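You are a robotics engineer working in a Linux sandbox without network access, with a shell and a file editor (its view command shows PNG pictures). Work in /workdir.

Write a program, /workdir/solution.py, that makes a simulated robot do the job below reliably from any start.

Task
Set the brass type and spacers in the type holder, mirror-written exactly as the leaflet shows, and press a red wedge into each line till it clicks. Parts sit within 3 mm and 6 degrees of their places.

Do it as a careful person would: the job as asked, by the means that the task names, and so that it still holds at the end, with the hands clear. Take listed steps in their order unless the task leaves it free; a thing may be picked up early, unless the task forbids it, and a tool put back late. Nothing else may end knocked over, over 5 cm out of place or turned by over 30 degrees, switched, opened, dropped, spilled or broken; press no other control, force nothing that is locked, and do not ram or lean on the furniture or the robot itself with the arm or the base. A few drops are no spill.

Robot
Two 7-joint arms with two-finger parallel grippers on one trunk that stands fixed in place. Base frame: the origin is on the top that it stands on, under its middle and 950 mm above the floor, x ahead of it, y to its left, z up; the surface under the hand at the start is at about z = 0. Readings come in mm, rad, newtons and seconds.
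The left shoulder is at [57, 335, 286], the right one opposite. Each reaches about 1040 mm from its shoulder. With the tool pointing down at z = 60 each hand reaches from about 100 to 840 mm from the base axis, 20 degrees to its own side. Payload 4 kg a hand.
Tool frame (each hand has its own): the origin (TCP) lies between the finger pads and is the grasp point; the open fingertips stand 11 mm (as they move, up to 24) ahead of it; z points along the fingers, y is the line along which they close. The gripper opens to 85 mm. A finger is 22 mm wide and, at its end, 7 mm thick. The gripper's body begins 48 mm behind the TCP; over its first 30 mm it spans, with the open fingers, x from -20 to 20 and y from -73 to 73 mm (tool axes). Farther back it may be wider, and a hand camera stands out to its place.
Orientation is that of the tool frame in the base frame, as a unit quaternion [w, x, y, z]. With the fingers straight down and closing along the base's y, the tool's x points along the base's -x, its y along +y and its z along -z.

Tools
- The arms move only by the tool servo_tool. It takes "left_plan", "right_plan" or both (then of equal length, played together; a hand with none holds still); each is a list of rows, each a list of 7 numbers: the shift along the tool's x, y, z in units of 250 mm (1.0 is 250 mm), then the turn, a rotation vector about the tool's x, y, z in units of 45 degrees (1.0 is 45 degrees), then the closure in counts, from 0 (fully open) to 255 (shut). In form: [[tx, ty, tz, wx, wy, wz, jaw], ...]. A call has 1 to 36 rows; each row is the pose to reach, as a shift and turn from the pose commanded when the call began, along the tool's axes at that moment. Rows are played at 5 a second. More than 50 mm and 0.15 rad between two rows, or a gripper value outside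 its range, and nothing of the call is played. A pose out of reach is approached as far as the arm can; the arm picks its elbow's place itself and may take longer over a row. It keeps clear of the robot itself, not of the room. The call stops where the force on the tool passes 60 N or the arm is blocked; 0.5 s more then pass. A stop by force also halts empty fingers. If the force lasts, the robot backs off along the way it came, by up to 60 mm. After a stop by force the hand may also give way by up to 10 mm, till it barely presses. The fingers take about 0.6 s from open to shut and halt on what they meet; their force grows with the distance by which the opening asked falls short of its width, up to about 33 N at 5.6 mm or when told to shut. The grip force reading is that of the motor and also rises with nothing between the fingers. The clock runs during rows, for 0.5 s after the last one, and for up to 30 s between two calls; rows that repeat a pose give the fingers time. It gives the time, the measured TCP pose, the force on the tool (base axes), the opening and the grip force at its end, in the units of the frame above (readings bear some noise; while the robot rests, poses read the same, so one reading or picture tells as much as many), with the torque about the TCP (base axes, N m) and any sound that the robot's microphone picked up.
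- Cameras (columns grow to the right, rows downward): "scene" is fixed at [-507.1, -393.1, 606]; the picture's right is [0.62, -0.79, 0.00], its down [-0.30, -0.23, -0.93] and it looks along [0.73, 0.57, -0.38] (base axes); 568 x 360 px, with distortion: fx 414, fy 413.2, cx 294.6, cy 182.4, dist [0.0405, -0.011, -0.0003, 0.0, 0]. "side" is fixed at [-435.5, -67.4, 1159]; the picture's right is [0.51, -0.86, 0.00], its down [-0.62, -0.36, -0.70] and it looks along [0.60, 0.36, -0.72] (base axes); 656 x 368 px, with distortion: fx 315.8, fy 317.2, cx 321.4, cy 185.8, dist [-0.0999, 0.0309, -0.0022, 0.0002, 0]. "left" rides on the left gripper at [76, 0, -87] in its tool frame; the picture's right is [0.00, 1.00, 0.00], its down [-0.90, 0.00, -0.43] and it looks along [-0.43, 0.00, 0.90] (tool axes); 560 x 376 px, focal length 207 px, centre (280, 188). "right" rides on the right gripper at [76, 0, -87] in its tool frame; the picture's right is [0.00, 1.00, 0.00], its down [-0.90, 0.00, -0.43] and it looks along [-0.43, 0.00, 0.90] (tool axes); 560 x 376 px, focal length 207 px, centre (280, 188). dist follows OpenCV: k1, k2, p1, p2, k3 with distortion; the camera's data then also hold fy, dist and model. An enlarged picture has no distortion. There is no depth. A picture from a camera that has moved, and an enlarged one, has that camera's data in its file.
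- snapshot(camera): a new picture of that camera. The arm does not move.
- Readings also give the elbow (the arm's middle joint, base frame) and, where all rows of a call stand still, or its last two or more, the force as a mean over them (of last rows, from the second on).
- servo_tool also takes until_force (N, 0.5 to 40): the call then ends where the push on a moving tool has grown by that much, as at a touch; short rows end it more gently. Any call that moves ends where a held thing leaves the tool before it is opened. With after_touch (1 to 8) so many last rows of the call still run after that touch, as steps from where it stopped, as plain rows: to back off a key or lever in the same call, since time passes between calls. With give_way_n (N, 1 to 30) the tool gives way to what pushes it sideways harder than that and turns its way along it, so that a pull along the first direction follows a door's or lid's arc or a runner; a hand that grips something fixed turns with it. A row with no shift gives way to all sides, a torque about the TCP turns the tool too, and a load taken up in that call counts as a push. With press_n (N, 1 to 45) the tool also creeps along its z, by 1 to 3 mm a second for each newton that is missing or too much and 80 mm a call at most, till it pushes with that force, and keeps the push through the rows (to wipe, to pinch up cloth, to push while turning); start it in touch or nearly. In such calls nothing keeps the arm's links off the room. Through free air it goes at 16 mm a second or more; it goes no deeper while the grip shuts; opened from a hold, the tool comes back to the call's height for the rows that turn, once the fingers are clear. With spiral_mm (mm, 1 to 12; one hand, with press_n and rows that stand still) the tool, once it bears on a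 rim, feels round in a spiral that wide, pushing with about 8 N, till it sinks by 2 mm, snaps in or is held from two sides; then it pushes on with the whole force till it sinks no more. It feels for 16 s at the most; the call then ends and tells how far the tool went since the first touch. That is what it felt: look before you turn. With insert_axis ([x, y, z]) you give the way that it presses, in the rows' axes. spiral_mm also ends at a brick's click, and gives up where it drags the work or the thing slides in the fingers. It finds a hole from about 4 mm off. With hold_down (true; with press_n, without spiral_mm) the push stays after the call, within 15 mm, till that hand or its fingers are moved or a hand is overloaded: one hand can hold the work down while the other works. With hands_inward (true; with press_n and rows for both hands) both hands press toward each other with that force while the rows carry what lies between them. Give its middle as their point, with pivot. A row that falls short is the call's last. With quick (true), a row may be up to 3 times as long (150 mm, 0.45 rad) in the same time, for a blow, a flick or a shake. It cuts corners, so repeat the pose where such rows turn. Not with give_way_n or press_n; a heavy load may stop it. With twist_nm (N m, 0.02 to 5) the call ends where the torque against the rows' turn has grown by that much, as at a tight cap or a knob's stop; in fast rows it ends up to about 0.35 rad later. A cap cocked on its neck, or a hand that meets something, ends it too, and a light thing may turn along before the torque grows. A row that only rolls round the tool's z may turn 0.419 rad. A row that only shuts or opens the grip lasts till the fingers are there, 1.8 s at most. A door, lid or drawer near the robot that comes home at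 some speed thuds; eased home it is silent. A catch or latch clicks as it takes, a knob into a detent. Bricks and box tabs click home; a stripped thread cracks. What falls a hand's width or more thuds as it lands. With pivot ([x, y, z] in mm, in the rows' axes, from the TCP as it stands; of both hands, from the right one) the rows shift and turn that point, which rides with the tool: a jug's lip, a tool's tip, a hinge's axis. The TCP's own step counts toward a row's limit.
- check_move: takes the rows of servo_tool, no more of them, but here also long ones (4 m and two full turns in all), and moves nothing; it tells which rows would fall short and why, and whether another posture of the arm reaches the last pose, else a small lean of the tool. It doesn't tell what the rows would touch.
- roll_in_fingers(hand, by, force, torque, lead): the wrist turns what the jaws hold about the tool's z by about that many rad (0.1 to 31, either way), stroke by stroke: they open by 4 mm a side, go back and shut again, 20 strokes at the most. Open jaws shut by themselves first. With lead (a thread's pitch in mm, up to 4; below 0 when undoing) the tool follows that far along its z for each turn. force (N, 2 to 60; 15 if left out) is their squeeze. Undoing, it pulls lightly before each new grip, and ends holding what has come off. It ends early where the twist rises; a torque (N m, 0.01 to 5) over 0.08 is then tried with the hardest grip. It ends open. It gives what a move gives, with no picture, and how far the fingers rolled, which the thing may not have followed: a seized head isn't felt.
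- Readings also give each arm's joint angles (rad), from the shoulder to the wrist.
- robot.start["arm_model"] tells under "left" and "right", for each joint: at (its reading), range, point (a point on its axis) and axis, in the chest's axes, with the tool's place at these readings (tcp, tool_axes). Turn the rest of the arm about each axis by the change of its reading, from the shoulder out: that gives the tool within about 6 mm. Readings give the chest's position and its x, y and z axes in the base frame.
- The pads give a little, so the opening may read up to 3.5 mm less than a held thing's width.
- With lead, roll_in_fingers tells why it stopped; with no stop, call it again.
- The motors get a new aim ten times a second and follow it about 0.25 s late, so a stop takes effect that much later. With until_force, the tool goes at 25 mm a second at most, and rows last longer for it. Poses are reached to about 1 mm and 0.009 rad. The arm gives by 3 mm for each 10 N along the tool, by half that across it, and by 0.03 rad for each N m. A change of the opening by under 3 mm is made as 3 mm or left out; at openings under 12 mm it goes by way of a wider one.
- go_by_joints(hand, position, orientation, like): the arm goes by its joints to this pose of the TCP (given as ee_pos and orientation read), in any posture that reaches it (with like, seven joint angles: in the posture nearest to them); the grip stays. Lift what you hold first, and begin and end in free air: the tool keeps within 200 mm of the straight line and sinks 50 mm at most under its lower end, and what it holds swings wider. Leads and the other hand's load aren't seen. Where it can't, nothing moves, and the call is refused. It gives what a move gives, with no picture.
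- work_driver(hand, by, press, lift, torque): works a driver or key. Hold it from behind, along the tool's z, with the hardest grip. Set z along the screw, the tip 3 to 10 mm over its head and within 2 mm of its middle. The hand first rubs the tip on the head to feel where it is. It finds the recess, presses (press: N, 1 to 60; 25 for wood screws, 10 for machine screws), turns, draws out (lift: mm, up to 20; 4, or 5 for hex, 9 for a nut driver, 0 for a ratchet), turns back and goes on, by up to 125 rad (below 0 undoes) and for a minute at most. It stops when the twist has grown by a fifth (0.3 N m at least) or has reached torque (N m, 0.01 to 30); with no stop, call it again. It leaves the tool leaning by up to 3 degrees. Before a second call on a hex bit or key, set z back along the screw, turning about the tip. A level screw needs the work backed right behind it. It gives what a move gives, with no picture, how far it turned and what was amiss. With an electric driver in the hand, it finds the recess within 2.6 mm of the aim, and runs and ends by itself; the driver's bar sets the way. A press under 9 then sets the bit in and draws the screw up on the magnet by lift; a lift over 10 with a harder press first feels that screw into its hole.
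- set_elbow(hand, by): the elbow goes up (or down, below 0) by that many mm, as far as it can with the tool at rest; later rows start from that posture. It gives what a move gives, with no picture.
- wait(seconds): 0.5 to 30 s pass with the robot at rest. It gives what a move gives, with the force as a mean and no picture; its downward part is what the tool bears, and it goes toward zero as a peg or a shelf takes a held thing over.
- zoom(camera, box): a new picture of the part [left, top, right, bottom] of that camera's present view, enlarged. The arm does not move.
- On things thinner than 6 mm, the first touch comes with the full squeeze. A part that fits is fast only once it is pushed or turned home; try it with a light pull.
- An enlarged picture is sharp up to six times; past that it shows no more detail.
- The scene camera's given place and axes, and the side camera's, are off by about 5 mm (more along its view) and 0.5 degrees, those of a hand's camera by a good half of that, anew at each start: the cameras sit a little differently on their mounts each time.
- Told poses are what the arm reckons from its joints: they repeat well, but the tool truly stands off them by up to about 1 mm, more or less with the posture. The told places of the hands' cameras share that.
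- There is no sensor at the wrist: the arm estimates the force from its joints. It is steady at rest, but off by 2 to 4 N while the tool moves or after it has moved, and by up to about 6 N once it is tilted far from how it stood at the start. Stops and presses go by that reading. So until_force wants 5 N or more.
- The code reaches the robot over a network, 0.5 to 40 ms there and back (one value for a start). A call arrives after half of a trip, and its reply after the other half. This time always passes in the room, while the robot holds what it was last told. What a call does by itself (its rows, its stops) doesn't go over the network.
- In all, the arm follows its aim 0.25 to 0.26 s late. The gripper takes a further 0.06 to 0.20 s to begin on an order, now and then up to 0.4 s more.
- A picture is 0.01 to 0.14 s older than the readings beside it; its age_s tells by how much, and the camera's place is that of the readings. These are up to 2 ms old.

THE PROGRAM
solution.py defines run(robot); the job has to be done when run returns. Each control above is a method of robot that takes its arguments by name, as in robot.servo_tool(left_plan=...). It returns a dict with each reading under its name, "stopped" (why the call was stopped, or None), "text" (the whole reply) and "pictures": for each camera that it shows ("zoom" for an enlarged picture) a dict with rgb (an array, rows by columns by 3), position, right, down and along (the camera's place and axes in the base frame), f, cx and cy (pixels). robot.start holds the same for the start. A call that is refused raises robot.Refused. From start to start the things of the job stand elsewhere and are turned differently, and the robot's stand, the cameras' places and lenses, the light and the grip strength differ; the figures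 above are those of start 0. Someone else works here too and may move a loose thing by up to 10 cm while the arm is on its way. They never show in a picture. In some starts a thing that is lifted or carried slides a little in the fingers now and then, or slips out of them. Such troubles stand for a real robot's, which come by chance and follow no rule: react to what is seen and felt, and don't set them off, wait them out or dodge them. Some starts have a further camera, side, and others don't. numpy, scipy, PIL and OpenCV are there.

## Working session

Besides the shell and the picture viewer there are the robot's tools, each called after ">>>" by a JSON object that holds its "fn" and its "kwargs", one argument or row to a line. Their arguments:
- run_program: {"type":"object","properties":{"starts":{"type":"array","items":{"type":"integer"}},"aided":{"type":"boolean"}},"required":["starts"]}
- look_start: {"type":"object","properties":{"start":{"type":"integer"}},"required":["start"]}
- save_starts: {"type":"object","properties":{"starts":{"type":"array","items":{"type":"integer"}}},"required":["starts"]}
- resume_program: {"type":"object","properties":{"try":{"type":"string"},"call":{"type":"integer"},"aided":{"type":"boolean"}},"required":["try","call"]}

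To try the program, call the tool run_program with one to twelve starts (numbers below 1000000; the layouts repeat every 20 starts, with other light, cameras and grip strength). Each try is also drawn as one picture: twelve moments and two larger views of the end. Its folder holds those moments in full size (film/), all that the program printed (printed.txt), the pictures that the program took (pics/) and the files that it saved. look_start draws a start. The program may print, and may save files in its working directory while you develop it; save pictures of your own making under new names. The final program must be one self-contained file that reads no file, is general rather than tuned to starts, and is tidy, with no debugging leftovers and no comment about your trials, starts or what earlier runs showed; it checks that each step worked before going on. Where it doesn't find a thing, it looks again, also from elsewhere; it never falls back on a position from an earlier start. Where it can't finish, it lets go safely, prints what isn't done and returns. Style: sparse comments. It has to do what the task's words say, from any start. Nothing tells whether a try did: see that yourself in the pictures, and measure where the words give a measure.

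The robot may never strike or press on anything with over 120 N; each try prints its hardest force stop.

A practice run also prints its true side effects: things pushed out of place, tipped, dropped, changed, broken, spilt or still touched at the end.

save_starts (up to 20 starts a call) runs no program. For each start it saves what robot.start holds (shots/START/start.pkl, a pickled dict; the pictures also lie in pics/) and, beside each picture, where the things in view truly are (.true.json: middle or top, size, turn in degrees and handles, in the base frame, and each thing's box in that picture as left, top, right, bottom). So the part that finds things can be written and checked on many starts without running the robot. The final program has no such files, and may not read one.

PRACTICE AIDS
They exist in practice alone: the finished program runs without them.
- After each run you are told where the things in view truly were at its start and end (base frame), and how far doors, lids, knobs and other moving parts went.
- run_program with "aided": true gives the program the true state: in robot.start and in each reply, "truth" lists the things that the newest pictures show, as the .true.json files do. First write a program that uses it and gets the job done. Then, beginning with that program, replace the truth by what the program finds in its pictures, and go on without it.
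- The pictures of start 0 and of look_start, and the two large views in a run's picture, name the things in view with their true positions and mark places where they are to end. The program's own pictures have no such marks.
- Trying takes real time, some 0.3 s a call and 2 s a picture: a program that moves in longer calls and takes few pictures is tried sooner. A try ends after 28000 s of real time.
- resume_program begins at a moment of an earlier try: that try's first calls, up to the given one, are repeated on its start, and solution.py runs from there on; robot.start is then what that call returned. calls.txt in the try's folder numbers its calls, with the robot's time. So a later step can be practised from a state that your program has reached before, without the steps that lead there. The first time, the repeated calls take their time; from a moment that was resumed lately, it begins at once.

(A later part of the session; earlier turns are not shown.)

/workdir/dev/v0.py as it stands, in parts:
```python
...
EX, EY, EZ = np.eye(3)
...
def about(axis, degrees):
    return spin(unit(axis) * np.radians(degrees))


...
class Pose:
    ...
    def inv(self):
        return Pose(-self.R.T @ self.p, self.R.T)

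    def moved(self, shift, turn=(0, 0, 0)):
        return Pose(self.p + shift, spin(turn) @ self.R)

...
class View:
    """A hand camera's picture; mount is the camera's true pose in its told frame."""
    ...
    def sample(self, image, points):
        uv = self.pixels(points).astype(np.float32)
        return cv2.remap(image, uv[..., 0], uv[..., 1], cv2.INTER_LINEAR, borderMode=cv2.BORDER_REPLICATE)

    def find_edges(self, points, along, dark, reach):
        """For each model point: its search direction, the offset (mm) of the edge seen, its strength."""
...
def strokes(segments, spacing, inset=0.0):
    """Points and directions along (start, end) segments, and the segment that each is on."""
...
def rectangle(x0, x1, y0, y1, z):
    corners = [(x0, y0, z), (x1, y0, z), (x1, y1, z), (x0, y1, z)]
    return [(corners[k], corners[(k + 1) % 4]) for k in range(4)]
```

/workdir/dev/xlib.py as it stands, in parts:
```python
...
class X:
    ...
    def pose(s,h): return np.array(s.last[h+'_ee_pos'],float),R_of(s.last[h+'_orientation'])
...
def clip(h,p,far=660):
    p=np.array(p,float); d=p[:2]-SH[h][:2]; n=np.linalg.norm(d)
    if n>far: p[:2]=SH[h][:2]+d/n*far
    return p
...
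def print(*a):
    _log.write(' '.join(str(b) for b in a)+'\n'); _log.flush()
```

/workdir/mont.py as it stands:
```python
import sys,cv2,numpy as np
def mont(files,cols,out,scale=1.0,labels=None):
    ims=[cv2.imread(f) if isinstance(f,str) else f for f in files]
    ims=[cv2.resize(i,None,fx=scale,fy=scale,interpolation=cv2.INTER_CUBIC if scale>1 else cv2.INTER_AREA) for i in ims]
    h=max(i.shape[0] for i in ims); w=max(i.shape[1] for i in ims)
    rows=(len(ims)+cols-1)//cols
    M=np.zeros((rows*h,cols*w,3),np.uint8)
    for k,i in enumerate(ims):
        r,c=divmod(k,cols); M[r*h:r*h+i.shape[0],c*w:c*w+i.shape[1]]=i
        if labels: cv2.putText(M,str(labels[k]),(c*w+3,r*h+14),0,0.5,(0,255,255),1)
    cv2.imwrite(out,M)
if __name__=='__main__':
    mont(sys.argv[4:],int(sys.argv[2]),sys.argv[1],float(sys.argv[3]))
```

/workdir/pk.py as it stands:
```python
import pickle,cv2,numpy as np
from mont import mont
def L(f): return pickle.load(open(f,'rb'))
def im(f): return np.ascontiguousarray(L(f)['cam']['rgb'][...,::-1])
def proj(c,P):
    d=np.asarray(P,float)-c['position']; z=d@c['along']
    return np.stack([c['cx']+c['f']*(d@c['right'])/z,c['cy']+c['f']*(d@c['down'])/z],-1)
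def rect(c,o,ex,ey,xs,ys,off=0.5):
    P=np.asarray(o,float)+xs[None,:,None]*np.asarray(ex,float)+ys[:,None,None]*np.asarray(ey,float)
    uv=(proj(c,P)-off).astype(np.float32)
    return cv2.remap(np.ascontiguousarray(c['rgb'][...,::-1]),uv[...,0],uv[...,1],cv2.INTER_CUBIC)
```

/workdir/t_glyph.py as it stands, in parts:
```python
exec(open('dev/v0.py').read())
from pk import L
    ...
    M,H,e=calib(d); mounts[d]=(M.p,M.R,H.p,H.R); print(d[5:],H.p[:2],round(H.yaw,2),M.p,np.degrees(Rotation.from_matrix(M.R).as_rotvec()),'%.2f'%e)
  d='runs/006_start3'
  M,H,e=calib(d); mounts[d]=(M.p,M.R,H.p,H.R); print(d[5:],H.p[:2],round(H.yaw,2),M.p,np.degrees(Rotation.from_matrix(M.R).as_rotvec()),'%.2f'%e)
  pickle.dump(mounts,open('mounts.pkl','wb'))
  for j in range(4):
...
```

View /workdir/v/a.png

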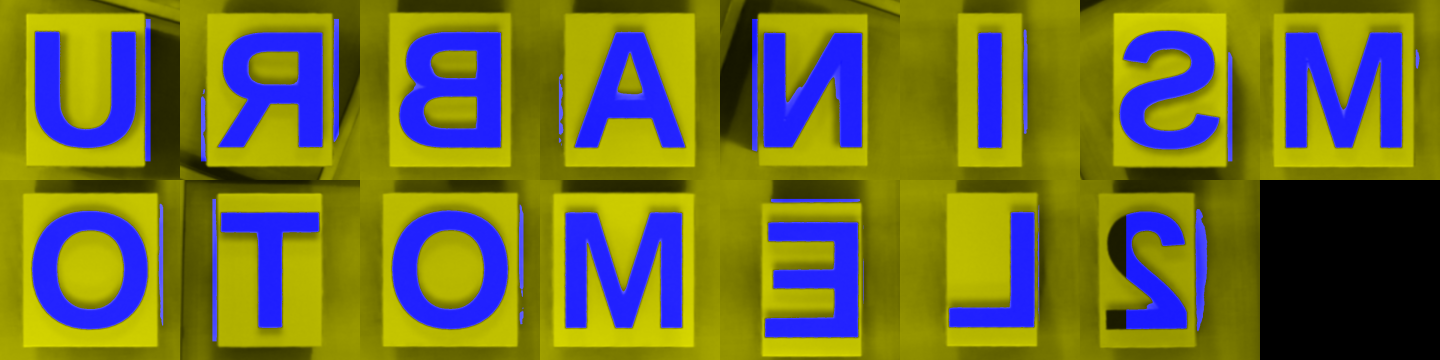

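```bash
cd /workdir; cat > t_dims.py <<'E'
exec(open('dev/v0.py').read())
from pk import L,mont
import glob,pickle
np.set_printoptions(precision=2,suppress=True,linewidth=200)
d='runs/006_start3'
mp,mR,_,_=pickle.load(open('mounts.pkl','rb'))[d]; M=Pose(mp,mR)
fs=sorted(glob.glob(d+'/g*_0.pkl'),key=lambda s:int(s.split('/g')[1].split('_')[0]))
out={}; tiles=[]
xs=np.arange(-12,12,0.04)+0.02; G=np.stack(np.meshgrid(xs,-xs),-1)
def mask(v,H,z):
    I=v.sample(v.rgb,H(np.dstack([G,np.full(G.shape[:2],z)]))); I=I[...,0]-0.8*I[...,2]
    ins=(abs(G[...,0])<dims[0]/2)&(abs(G[...,1])<9.5)
    lo,hi=np.percentile(I[ins],[10,80]); m=(I<lo+0.4*(hi-lo))
    n,lab,st,cen=cv2.connectedComponentsWithStats(m.astype(np.uint8))
    best=max(range(1,n),key=lambda k:((lab==k)&ins).sum()); return lab==best,I
for k,f in enumerate(fs[:18]):
    n=f.split('_')[-2]
    if k==13 or n in('wide','thin'): continue
    pics=[L(f.replace('_0.pkl',f'_{j}.pkl')) for j in range(3)]
    views=[View(p['cam'],M) for p in pics]
    tr=[t for t in pics[0]['truth'] if 'holder' not in t['name']]
    if k<15: c=tr[k]['centre']; yaw=tr[k]['yaw']; w=tr[k]['size'][0]
    else: c={'e':[457.5,2.5,21],'l':[453.2,-77,21],'2':[361.2,-34,21]}[n]; yaw=-93; w={'e':13.2,'l':12.5,'2':13}[n]
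    H=Pose([c[0],c[1],(9 if c[2]>15 else 0)+21.5],about(EZ,yaw)); dims=np.array([w,21.])
    a,I=mask(views[0],H,1.8); ys,xx=np.nonzero(a); H.p=H([(xs[xx.min()]+xs[xx.max()])/2,-(xs[ys.max()]+xs[ys.min()])/2,0])
    for reach in (0.7,0.7,0.5,0.5,0.3,0.3):
        P,D,own=strokes(rectangle(-dims[0]/2,dims[0]/2,-dims[1]/2,dims[1]/2,0),0.4,0.3)
        J=[];r=[];W=[]
        for j,v in enumerate(views):
            X=H(P); nn,o,s=v.find_edges(X,D@H.R.T,0*D,reach)
            ww=s/(s+0.1)/(1+(o/(0.4*reach))**2)*(1 if j==0 else 0.2)
            inner=v.sample(v.rgb,H(P+np.cross(EZ,D)*0.3+o[:,None]*(nn@H.R))[None])[0]
            ww*=inner[:,0]>70
            nl=nn@H.R
            J.append(np.c_[nn,np.cross(X-H.p,nn)[:,2],(nl[:,0]*P[:,0]/dims[0]),(nl[:,1]*P[:,1]/dims[1])]); r.append(o); W.append(ww)
        J=np.vstack(J);r=np.concatenate(r);W=np.concatenate(W)
        x=np.linalg.solve(J.T@(J*W[:,None])+1e-3*np.eye(6),J.T@(W*r))
        H=H.moved(x[:3],[0,0,x[3]]); dims+=x[4:]
    msg=f'{n:5s} {dims} top {H.p} yaw {H.yaw:.1f} truth {c} {yaw} rms {np.sqrt(np.sum(W*r*r)/W.sum()):.2f}'
    sc=[]
    for z in np.arange(1.,3.1,0.1):
        a=mask(views[0],H,z)[0]; b=np.zeros_like(a)
        for zz in np.linspace(0,z,8):
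            e=H.inv()(views[1].pose.p); s=(e[2]-z)/(e[2]-zz)
            A=np.array([[s,0,(1-s)*(e[0]/0.04+299.5)],[0,s,(1-s)*(-e[1]/0.04+299.5)]]); b|=cv2.warpAffine(a.astype(np.uint8),A,(600,600))>0
        c2=mask(views[1],H,z)[0]; sc.append(((b^c2).sum(),z))
    z=min(sc)[1]; msg+=f' relief {z:.1f}'
    a,I=mask(views[0],H,1.7); out[k]=(n,dims,a)
    ys,xx=np.nonzero(a); msg+=' box %s'%np.array([xs[xx.min()],xs[xx.max()],-xs[ys.max()],-xs[ys.min()]])
    tiles.append(np.dstack([a*255,I,I]).clip(0,255).astype(np.uint8))
    print(msg)
pickle.dump(out,open('glyphs.pkl','wb'))
mont(tiles,8,'v/a.png',0.3)
# lying O: body height
v=View(L(fs[13])['cam'],M); H=Pose([360,130,21],about(EZ,0))
I=v.sample(v.rgb,H(np.dstack([G*1.5,0*G[...,0]])))[...,::-1]; cv2.imwrite('v/b.png',I)
E
python3 t_dims.py
```

```text
u     [16.21 20.83] top [416.1   87.7   30.34] yaw 11.8 truth [417.0, 87.0, 21.0] 12.0 rms 0.05 relief 2.0 box [-6.78  6.74 -7.78  7.82]
r     [17.16 20.85] top [398.82 -83.42  31.64] yaw -72.2 truth [400.0, -84.0, 21.0] -72.0 rms 0.04 relief 1.9 box [-6.9   7.06 -7.66  7.7 ]
b     [16.57 20.99] top [459.91  40.19  30.59] yaw -93.5 truth [461.0, 40.0, 21.0] -93.0 rms 0.04 relief 1.8 box [-6.78  6.86 -7.74  7.74]
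a     [17.75 20.94] top [462.19  80.03  30.58] yaw -93.5 truth [463.0, 79.0, 21.0] -93.0 rms 0.04 relief 1.9 box [-7.38  7.38 -7.74  7.74]
n     [14.98 20.75] top [327.28  43.71  30.9 ] yaw -164.8 truth [328.0, 43.0, 21.0] -165.0 rms 0.04 relief 1.9 box [-6.58  6.62 -7.7   7.66]
i     [ 8.77 20.92] top [455.14 -39.72  30.93] yaw -93.5 truth [456.0, -40.0, 21.0] -93.0 rms 0.05 relief 2.4 box [-1.58  1.58 -7.74  7.7 ]
s     [15.43 20.97] top [313.01   7.65  30.81] yaw 61.8 truth [314.0, 7.0, 21.0] 62.0 rms 0.04 relief 1.8 box [-6.74  6.58 -7.94  7.94]
m     [19.11 20.97] top [ 450.61 -119.54   31.03] yaw -93.4 truth [451.0, -120.0, 21.0] -93.0 rms 0.05 relief 2.1 box [-7.82  7.82 -7.74  7.7 ]
o     [18.33 20.94] top [410.17   5.5   30.74] yaw -93.0 truth [411.0, 5.0, 21.0] -93.0 rms 0.05 relief 2.2 box [-7.78  7.7  -7.94  7.9 ]
t     [14.17 20.91] top [355.31   4.42  30.9 ] yaw 88.9 truth [356.0, 4.0, 21.0] 89.0 rms 0.06 relief 2.1 box [-6.54  6.62 -7.74  7.74]
o     [18.38 20.95] top [408.24 -34.61  30.72] yaw -93.0 truth [409.0, -35.0, 21.0] -93.0 rms 0.05 relief 1.6 box [-7.78  7.74 -7.94  7.98]
m     [19.19 20.98] top [264.92  94.71  21.66] yaw -92.8 truth [266.0, 94.0, 12.0] -93.0 rms 0.06 relief 2.2 box [-7.82  7.82 -7.78  7.7 ]
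e     [13.59 21.  ] top [457.26   2.71  30.5 ] yaw -93.1 truth [457.5, 2.5, 21] -93 rms 0.05 relief 2.1 box [-6.26  6.26 -7.74  7.74]
l     [12.51 21.  ] top [453.22 -77.25  30.37] yaw -93.2 truth [453.2, -77, 21] -93 rms 0.05 relief 1.7 box [-5.78  5.74 -7.74  7.78]
2     [13.01 20.96] top [361.42 -31.91  30.7 ] yaw -93.1 truth [361.2, -34, 21] -93 rms 0.05 relief 1.7 box [-5.42  5.34 -7.86  7.86][ WARN:0@14.749] global loadsave.cpp:1063 imwrite_ Unsupported depth image for selected encoder is fallbacked to CV_8U.
```

View /workdir/v/b.png

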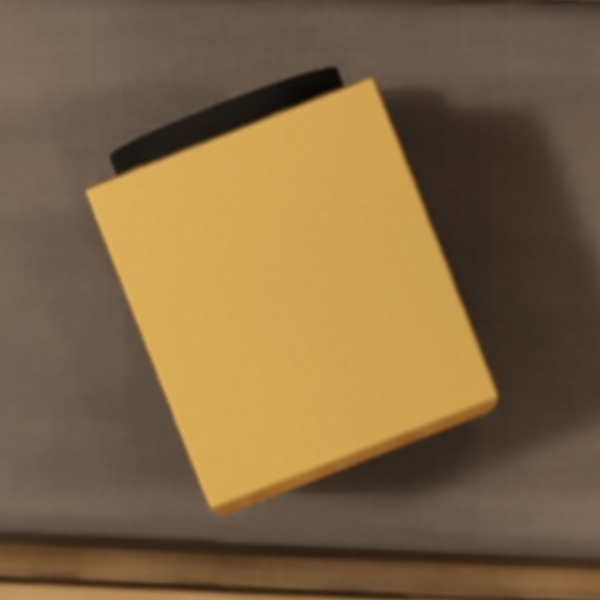

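```bash
cd /workdir; ls; ls dev runs; cat dev/v0.py; cat dev/xlib.py
```

```text
dev
dump.py
glyphs.pkl
mont.py
mounts.pkl
pics
pk.py
runs
shots
solution.py
start0
t_cal.py
t_cal2.py
t_dims.py
t_glyph.py
tri.py
tri2.py
v
dev:
e1.py
e2.py
e3.py
v0.py
xlib.py

runs:
002_start0
003_start0
004_start0
004_start14
005_start1
005_start13
005_start15
005_start17
005_start18
005_start19
005_start2
005_start3
005_start4
005_start6
005_start8
005_start9
006_start3
import numpy as np, cv2
from scipy.spatial.transform import Rotation

EX, EY, EZ = np.eye(3)


def unit(v):
    v = np.asarray(v, float)
    return v / (np.linalg.norm(v, axis=-1, keepdims=True) + 1e-12)


def spin(vector):
    return Rotation.from_rotvec(vector).as_matrix()


def about(axis, degrees):
    return spin(unit(axis) * np.radians(degrees))


def wrap(degrees):
    return (degrees + 180) % 360 - 180


class Pose:
    def __init__(self, p, R=np.eye(3)):
        self.p, self.R = np.array(p, float), np.array(R, float)

    def __call__(self, points):
        return np.asarray(points, float) @ self.R.T + self.p

    def __mul__(self, other):
        return Pose(self(other.p), self.R @ other.R)

    def inv(self):
        return Pose(-self.R.T @ self.p, self.R.T)

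    def moved(self, shift, turn=(0, 0, 0)):
        return Pose(self.p + shift, spin(turn) @ self.R)

    @property
    def yaw(self):
        return np.degrees(np.arctan2(-self.R[0, 1], self.R[1, 1]))


class View:
    """A hand camera's picture; mount is the camera's true pose in its told frame."""

    def __init__(self, picture, mount):
        axes = np.stack([picture[k] for k in ("right", "down", "along")], 1)
        self.told = Pose(picture["position"], Rotation.from_matrix(axes).as_matrix())
        self.pose = self.told * mount
        self.f, self.centre = picture["f"], np.array([picture["cx"], picture["cy"]]) - 0.5
        self.rgb = cv2.GaussianBlur(picture["rgb"].astype(np.float32), (0, 0), 0.7)
        r, g, b = np.moveaxis(self.rgb, -1, 0)
        chroma = [cv2.GaussianBlur(c, (0, 0), 0.7) for c in (1.8 * (r - g), 1.2 * (g - b))]
        self.tone = np.dstack([0.35 * r + 0.5 * g + 0.15 * b + 20] + chroma)
        self.size = np.array(self.rgb.shape[1::-1])

    def pixels(self, points):
        q = (points - self.pose.p) @ self.pose.R
        return self.centre + self.f * q[..., :2] / np.maximum(q[..., 2:], 1.0)

    def sees(self, points, margin=2):
        uv = self.pixels(points)
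        return np.all((uv > margin) & (uv < self.size - 1 - margin), -1)

    def sample(self, image, points):
        uv = self.pixels(points).astype(np.float32)
        return cv2.remap(image, uv[..., 0], uv[..., 1], cv2.INTER_LINEAR, borderMode=cv2.BORDER_REPLICATE)

    def find_edges(self, points, along, dark, reach):
        """For each model point: its search direction, the offset (mm) of the edge seen, its strength."""
        rays = points - self.pose.p
        normal = unit(np.cross(along, rays))
        pixel = float(np.median(rays @ self.pose.R[:, 2])) / self.f
        step = max(pixel / 2, reach / 12)
        gap = max(1, round(pixel / step))
        count = int(reach / step) + gap + 2
        offsets = np.arange(-count, count + 1) * step
        profile = self.sample(self.tone, points[:, None] + offsets[:, None] * normal[:, None])
        change = (profile[:, 2 * gap:] - profile[:, :-2 * gap]) / profile[..., :1].mean(1, keepdims=True)
        offsets = offsets[gap:-gap]
        side = np.sign(np.sum(normal * dark, 1))[:, None]
        strength = np.where(side == 0, np.linalg.norm(change, axis=2), np.maximum(-side * change[..., 0], 0))
        inner = strength[:, 1:-1]
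        peaks = (inner >= strength[:, :-2]) & (inner > strength[:, 2:])
        merit = peaks * inner / (inner + 0.25) * np.exp(-(offsets[1:-1] / reach) ** 2)
        k, i = merit.argmax(1) + 1, np.arange(len(points))
        a, b, c = strength[i, k - 1], strength[i, k], strength[i, k + 1]
        offset = offsets[k] + step * np.clip(0.5 * (a - c) / np.minimum(a - 2 * b + c, -1e-6), -0.5, 0.5)
        return normal, offset, b * peaks[i, k - 1] * self.sees(points)


def strokes(segments, spacing, inset=0.0):
    """Points and directions along (start, end) segments, and the segment that each is on."""
    points, along, owner = [], [], []
    for k, (a, b) in enumerate(np.asarray(segments, float)):
        length = np.linalg.norm(b - a)
        n = max(1, round((length - 2 * inset) / spacing))
        at = inset + (np.arange(n) + 0.5) / n * (length - 2 * inset)
        points.append(a + at[:, None] * unit(b - a))
        along.append(np.tile(unit(b - a), (n, 1)))
        owner += [k] * n
    return np.vstack(points), np.vstack(along), np.array(owner)


def rectangle(x0, x1, y0, y1, z):
    corners = [(x0, y0, z), (x1, y0, z), (x1, y1, z), (x0, y1, z)]
    return [(corners[k], corners[(k + 1) % 4]) for k in range(4)]
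import numpy as np, pickle, cv2, time
from scipy.spatial.transform import Rotation as Rot
def R_of(q): return Rot.from_quat([q[1],q[2],q[3],q[0]]).as_matrix()
def q_of(R):
    q=Rot.from_matrix(R).as_quat(); return [q[3],q[0],q[1],q[2]]
DOWN=np.diag([-1.,1,-1])
def Rz(d): return Rot.from_euler('z',d,degrees=True).as_matrix()
def Ry(d): return Rot.from_euler('y',d,degrees=True).as_matrix()
def Rx(d): return Rot.from_euler('x',d,degrees=True).as_matrix()
def proj(c,P):
    d=np.asarray(P,float)-c['position']; z=d@c['along']
    return np.stack([c['cx']+c['f']*(d@c['right'])/z,c['cy']+c['f']*(d@c['down'])/z],-1)
class X:
    def __init__(s,robot):
        s.r=robot; s.last=robot.start; s.jaw={'left':0,'right':0}; s.log=[]; s.n=0
    def pose(s,h): return np.array(s.last[h+'_ee_pos'],float),R_of(s.last[h+'_orientation'])
    def go(s,h,p=None,R=None,jaw=None,step=40,hold=0,say=False,**kw):
        p0,R0=s.pose(h); p=p0 if p is None else np.array(p,float); R=R0 if R is None else R
        if jaw is not None: s.jaw[h]=jaw
        d=R0.T@(p-p0); w=Rot.from_matrix(R0.T@R).as_rotvec()
        n=int(max(np.linalg.norm(d)/step,np.linalg.norm(w)/0.13))+1
        rows=[list(d*k/n/250)+list(w*k/n/(np.pi/4))+[s.jaw[h]] for k in range(1,n+1)]
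        rows+=[rows[-1]]*hold
        s.last=s.r.servo_tool(**{h+'_plan':rows},**kw)
        if say or s.last['stopped']: s.say(h,'go %s'%np.round(p,1))
        return s.last
    def say(s,h,tag=''):
        r=s.last
        extra={k:v for k,v in r.items() if not k.startswith(('left_','right_','chest','left joints','right joints')) and k not in('text','pictures','truth','clock','stopped')}
        print(tag,'t',r['clock'],'p',r[h+'_ee_pos'],'q',r[h+'_orientation'],'F',r[h+'_ft_force'],'w',r[h+'_grip_width'],'gf',r[h+'_finger_force'],r['stopped'],extra)
    def cam(s,h):
        p,R=s.pose(h)
        return dict(position=p+R@[76,0,-87],right=R@[0,1,0],down=R@[-.902,0,-.432],along=R@[-.432,0,.902],f=s.r.start['pictures'][h]['f'],cx=s.r.start['pictures'][h]['cx'],cy=s.r.start['pictures'][h]['cy'])
    def keep(s,name,r,h):
        c=list(r['pictures'].values())[0]
        pickle.dump(dict(cam=c,state={k:v for k,v in s.last.items() if k not in('pictures',)},hand=h,truth=r.get('truth')),open(name+'.pkl','wb'))
        return c
    def snap(s,h,name): return s.keep(name,s.r.snapshot(camera=h),h)
    def zoom(s,h,P,k,name):
        H,W=s.r.start['pictures'][h]['rgb'].shape[:2]
        u,v=proj(s.cam(h),P); w,hh=W/k/2,H/k/2
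        u=np.clip(u,w,W-w); v=np.clip(v,hh,H-hh)
        return s.keep(name,s.r.zoom(camera=h,box=[float(u-w),float(v-hh),float(u+w),float(v+hh)]),h)
SH={'left':np.array([57,335,286.]),'right':np.array([57,-335,286.])}
def yaw_of(R): return np.degrees(np.arctan2(-R[0,1],R[1,1]))
def fly(x,h,p,yaw,hold=1,jaw=None):
    p=np.array(p,float); p0,R0=x.pose(h); sg=1 if h=='left' else -1
    if jaw is not None: x.jaw[h]=jaw
    j7=np.degrees(x.last[h+'_joint angles'][6]); el=np.array(x.last[h+'_elbow'])
    fa=np.degrees(np.arctan2(*(p0-el)[1::-1])); y0=yaw_of(R0)
    est=fa+sg*(180-j7); y0+=360*round((est-y0)/360)
    az=np.degrees(np.arctan2(*(p-SH[h])[1::-1]))
    y1=az+sg*((sg*(yaw-az)+20)%360-20)
    n=int(max(np.linalg.norm(p-p0)/42,abs(y1-y0)/8))+1
    poses=[(p0+(p-p0)*k/n,Rz(y0+(y1-y0)*k/n)@DOWN) for k in range(1,n+1)]
    poses+=[poses[-1]]*hold
    while poses:
        part,poses=poses[:36],poses[36:]
        a,A=x.pose(h)
        rows=[list(A.T@(q-a)/250)+list(Rot.from_matrix(A.T@Q).as_rotvec()/(np.pi/4))+[x.jaw[h]] for q,Q in part]
        x.last=x.r.servo_tool(**{h+'_plan':rows})
    e=np.array(x.last[h+'_ee_pos'])-p
    print(h,np.round(p),round(y1),'err',np.round(e,1),round((yaw_of(x.pose(h)[1])-yaw+180)%360-180,1),'j',x.last[h+'_joint angles'],'el',x.last[h+'_elbow'],x.last['stopped'] or '',[l for l in x.last['text'].split('\n') if 'reach' in l] or '')
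def clip(h,p,far=660):
    p=np.array(p,float); d=p[:2]-SH[h][:2]; n=np.linalg.norm(d)
    if n>far: p[:2]=SH[h][:2]+d/n*far
    return p
_log=open('log.txt','w')
def print(*a):
    _log.write(' '.join(str(b) for b in a)+'\n'); _log.flush()
```

```bash
cd /workdir; cat t_glyph.py; cat t_dims.py; cat pk.py mont.py; cat dev/e3.py
```

```text
exec(open('dev/v0.py').read())
from pk import L
import glob,pickle
from scipy.optimize import least_squares
np.set_printoptions(precision=2,suppress=True,linewidth=200)
TOP=25
seg=rectangle(-80.5,80.5,13.27,34.73,TOP)+rectangle(-80.5,80.5,-34.73,-13.27,TOP)+rectangle(-89.6,-82.75,-38,38,TOP)
P,D,own=strokes(seg,2.0,1.5); dark=np.cross(EZ,D); dark[own>=8]=0
def calib(d,names=('cal0','cal1','cal2','cal3')):
    pics=[L(f'{d}/{k}.pkl') for k in names]
    t=[t for t in pics[0]['truth'] if t['name']=='type holder'][0]
    H=Pose(t['centre'][:2]+[0],about(EZ,t['yaw'])); M=Pose([0,0,0])
    views=[View(p['cam'],M) for p in pics]
    for reach in (7,7,5,3,2,1.2,0.8,0.8):
        J=[];r=[];W=[]
        for v in views:
            v.pose=v.told*M
            X=H(P); n,o,s=v.find_edges(X,D@H.R.T,dark@H.R.T,reach)
            w=s/(s+0.1)/(1+(o/(0.5*reach))**2)
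            if reach>2.5: w*=own<8
            J.append(np.c_[n,np.cross(X-H.p,n),-n@v.pose.R,-np.cross(X-v.pose.p,n)@v.pose.R]); r.append(o); W.append(w)
        J=np.vstack(J);r=np.concatenate(r);W=np.concatenate(W)
        sig=np.array([1e3,1e3,0.01,.002,.002,1e3,4,4,4,.006,.006,.006]); k=0.3
        cur=np.r_[0,0,H.p[2],np.cross(EZ,H.R[:,2])[:2],0,M.p,Rotation.from_matrix(M.R).as_rotvec()]
        x=np.linalg.solve(J.T@(J*W[:,None])/k+np.diag(sig**-2.),J.T@(W*r)/k-cur/sig**2)
        H=H.moved(x[:3],x[3:6]); M=M*Pose(x[6:9],spin(x[9:]))
    return M,H,np.sqrt(np.sum(W*r*r)/W.sum())
if __name__=='__main__':
  mounts={}
  for d in sorted(glob.glob('runs/00[45]_start*')):
    M,H,e=calib(d); mounts[d]=(M.p,M.R,H.p,H.R); print(d[5:],H.p[:2],round(H.yaw,2),M.p,np.degrees(Rotation.from_matrix(M.R).as_rotvec()),'%.2f'%e)
  d='runs/006_start3'
  M,H,e=calib(d); mounts[d]=(M.p,M.R,H.p,H.R); print(d[5:],H.p[:2],round(H.yaw,2),M.p,np.degrees(Rotation.from_matrix(M.R).as_rotvec()),'%.2f'%e)
  pickle.dump(mounts,open('mounts.pkl','wb'))
  for j in range(4):
    v=View(L(f'{d}/hc{j}.pkl')['cam'],M); n,o,s=v.find_edges(H(P),D@H.R.T,dark@H.R.T,1.5); c=np.sum(n*(np.cross(EZ,D)@H.R.T),1)
    print(np.array([np.median((o/c)[(own==k)&(s>0.2)]) if ((own==k)&(s>0.2)).sum()>3 else np.nan for k in range(12)]))
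exec(open('dev/v0.py').read())
from pk import L,mont
import glob,pickle
np.set_printoptions(precision=2,suppress=True,linewidth=200)
d='runs/006_start3'
mp,mR,_,_=pickle.load(open('mounts.pkl','rb'))[d]; M=Pose(mp,mR)
fs=sorted(glob.glob(d+'/g*_0.pkl'),key=lambda s:int(s.split('/g')[1].split('_')[0]))
out={}; tiles=[]
xs=np.arange(-12,12,0.04)+0.02; G=np.stack(np.meshgrid(xs,-xs),-1)
def mask(v,H,z):
    I=v.sample(v.rgb,H(np.dstack([G,np.full(G.shape[:2],z)]))); I=I[...,0]-0.8*I[...,2]
    ins=(abs(G[...,0])<dims[0]/2)&(abs(G[...,1])<9.5)
    lo,hi=np.percentile(I[ins],[10,80]); m=(I<lo+0.4*(hi-lo))
    n,lab,st,cen=cv2.connectedComponentsWithStats(m.astype(np.uint8))
    best=max(range(1,n),key=lambda k:((lab==k)&ins).sum()); return lab==best,I
for k,f in enumerate(fs[:18]):
    n=f.split('_')[-2]
    if k==13 or n in('wide','thin'): continue
    pics=[L(f.replace('_0.pkl',f'_{j}.pkl')) for j in range(3)]
    views=[View(p['cam'],M) for p in pics]
    tr=[t for t in pics[0]['truth'] if 'holder' not in t['name']]
    if k<15: c=tr[k]['centre']; yaw=tr[k]['yaw']; w=tr[k]['size'][0]
    else: c={'e':[457.5,2.5,21],'l':[453.2,-77,21],'2':[361.2,-34,21]}[n]; yaw=-93; w={'e':13.2,'l':12.5,'2':13}[n]
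    H=Pose([c[0],c[1],(9 if c[2]>15 else 0)+21.5],about(EZ,yaw)); dims=np.array([w,21.])
    a,I=mask(views[0],H,1.8); ys,xx=np.nonzero(a); H.p=H([(xs[xx.min()]+xs[xx.max()])/2,-(xs[ys.max()]+xs[ys.min()])/2,0])
    for reach in (0.7,0.7,0.5,0.5,0.3,0.3):
        P,D,own=strokes(rectangle(-dims[0]/2,dims[0]/2,-dims[1]/2,dims[1]/2,0),0.4,0.3)
        J=[];r=[];W=[]
        for j,v in enumerate(views):
            X=H(P); nn,o,s=v.find_edges(X,D@H.R.T,0*D,reach)
            ww=s/(s+0.1)/(1+(o/(0.4*reach))**2)*(1 if j==0 else 0.2)
            inner=v.sample(v.rgb,H(P+np.cross(EZ,D)*0.3+o[:,None]*(nn@H.R))[None])[0]
            ww*=inner[:,0]>70
            nl=nn@H.R
            J.append(np.c_[nn,np.cross(X-H.p,nn)[:,2],(nl[:,0]*P[:,0]/dims[0]),(nl[:,1]*P[:,1]/dims[1])]); r.append(o); W.append(ww)
        J=np.vstack(J);r=np.concatenate(r);W=np.concatenate(W)
        x=np.linalg.solve(J.T@(J*W[:,None])+1e-3*np.eye(6),J.T@(W*r))
        H=H.moved(x[:3],[0,0,x[3]]); dims+=x[4:]
    msg=f'{n:5s} {dims} top {H.p} yaw {H.yaw:.1f} truth {c} {yaw} rms {np.sqrt(np.sum(W*r*r)/W.sum()):.2f}'
    sc=[]
    for z in np.arange(1.,3.1,0.1):
        a=mask(views[0],H,z)[0]; b=np.zeros_like(a)
        for zz in np.linspace(0,z,8):
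            e=H.inv()(views[1].pose.p); s=(e[2]-z)/(e[2]-zz)
            A=np.array([[s,0,(1-s)*(e[0]/0.04+299.5)],[0,s,(1-s)*(-e[1]/0.04+299.5)]]); b|=cv2.warpAffine(a.astype(np.uint8),A,(600,600))>0
        c2=mask(views[1],H,z)[0]; sc.append(((b^c2).sum(),z))
    z=min(sc)[1]; msg+=f' relief {z:.1f}'
    a,I=mask(views[0],H,1.7); out[k]=(n,dims,a)
    ys,xx=np.nonzero(a); msg+=' box %s'%np.array([xs[xx.min()],xs[xx.max()],-xs[ys.max()],-xs[ys.min()]])
    tiles.append(np.dstack([a*255,I,I]).clip(0,255).astype(np.uint8))
    print(msg)
pickle.dump(out,open('glyphs.pkl','wb'))
mont(tiles,8,'v/a.png',0.3)
# lying O: body height
v=View(L(fs[13])['cam'],M); H=Pose([360,130,21],about(EZ,0))
I=v.sample(v.rgb,H(np.dstack([G*1.5,0*G[...,0]])))[...,::-1]; cv2.imwrite('v/b.png',I)
import pickle,cv2,numpy as np
from mont import mont
def L(f): return pickle.load(open(f,'rb'))
def im(f): return np.ascontiguousarray(L(f)['cam']['rgb'][...,::-1])
def proj(c,P):
    d=np.asarray(P,float)-c['position']; z=d@c['along']
    return np.stack([c['cx']+c['f']*(d@c['right'])/z,c['cy']+c['f']*(d@c['down'])/z],-1)
def rect(c,o,ex,ey,xs,ys,off=0.5):
    P=np.asarray(o,float)+xs[None,:,None]*np.asarray(ex,float)+ys[:,None,None]*np.asarray(ey,float)
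    uv=(proj(c,P)-off).astype(np.float32)
    return cv2.remap(np.ascontiguousarray(c['rgb'][...,::-1]),uv[...,0],uv[...,1],cv2.INTER_CUBIC)
import sys,cv2,numpy as np
def mont(files,cols,out,scale=1.0,labels=None):
    ims=[cv2.imread(f) if isinstance(f,str) else f for f in files]
    ims=[cv2.resize(i,None,fx=scale,fy=scale,interpolation=cv2.INTER_CUBIC if scale>1 else cv2.INTER_AREA) for i in ims]
    h=max(i.shape[0] for i in ims); w=max(i.shape[1] for i in ims)
    rows=(len(ims)+cols-1)//cols
    M=np.zeros((rows*h,cols*w,3),np.uint8)
    for k,i in enumerate(ims):
        r,c=divmod(k,cols); M[r*h:r*h+i.shape[0],c*w:c*w+i.shape[1]]=i
        if labels: cv2.putText(M,str(labels[k]),(c*w+3,r*h+14),0,0.5,(0,255,255),1)
    cv2.imwrite(out,M)
if __name__=='__main__':
    mont(sys.argv[4:],int(sys.argv[2]),sys.argv[1],float(sys.argv[3]))
def run(robot):
    x=X(robot)
    tr=robot.start['truth']
    H=np.array([t for t in tr if t['name']=='type holder'][0]['centre'])
    h='right'; o='left'; sg=-1
    for a in (o,h):
        p,_=x.pose(a); fly(x,a,[p[0],p[1],360],0)
    fly(x,o,[260,-sg*400,420],-sg*30)
    C=clip(h,[H[0],H[1]-30,210])
    for k,yaw in enumerate([270,180,90,0]):
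        fly(x,h,C,sg*(yaw+(15 if k==3 else 0)),hold=3); x.zoom(h,H+[0,0,12],2.2,f'cal{k}')
    fly(x,h,[C[0],C[1]-100,100],0)
    items=[(t['name'].split()[-1] if 'letter' in t['name'] else t['name'].split()[0],t['centre']) for t in tr if 'holder' not in t['name']]
    items+=[('e',[458.5,0,21]),('l',[453.5,-80,21]),('2',[360,-38,21]),('wedge',[312,-75,16])]
    for k,(n,c) in enumerate(items):
        c=np.array(c,float)
        for j,d in enumerate([(76,0),(0,0),(50,-70)]):
            fly(x,h,[c[0]+d[0],c[1]+d[1],85],0,hold=3); x.zoom(h,c+[0,0,5],5.5,f'g{k}_{n}_{j}')
    # holder close-ups
    fly(x,h,[H[0],H[1]-60,100],0)
    for j,(dx,dy) in enumerate([(100,-70),(52,-70),(52,40),(100,40)]):
        fly(x,h,[H[0]+dx,H[1]+dy,85],0,hold=3); x.zoom(h,H+[dx-76,-70 if dy<0 else 70,12],4,f'hc{j}')
    # the other gripper and the leaflet
    fly(x,h,[300,-100,250],0)
    fly(x,'left',[330,130,200],90)
    fly(x,h,[330,-130,200],0); 
    x.go(h,[330,-130,230],Rx(50)@Rz(-90)@DOWN,hold=2); x.snap(h,'o0')
    for k,y in enumerate([90,180,270]):
        fly(x,'left',[330,130,200],y,jaw=170,hold=3); x.zoom(h,[330,130,290],1.5,f'o{k+1}')
```

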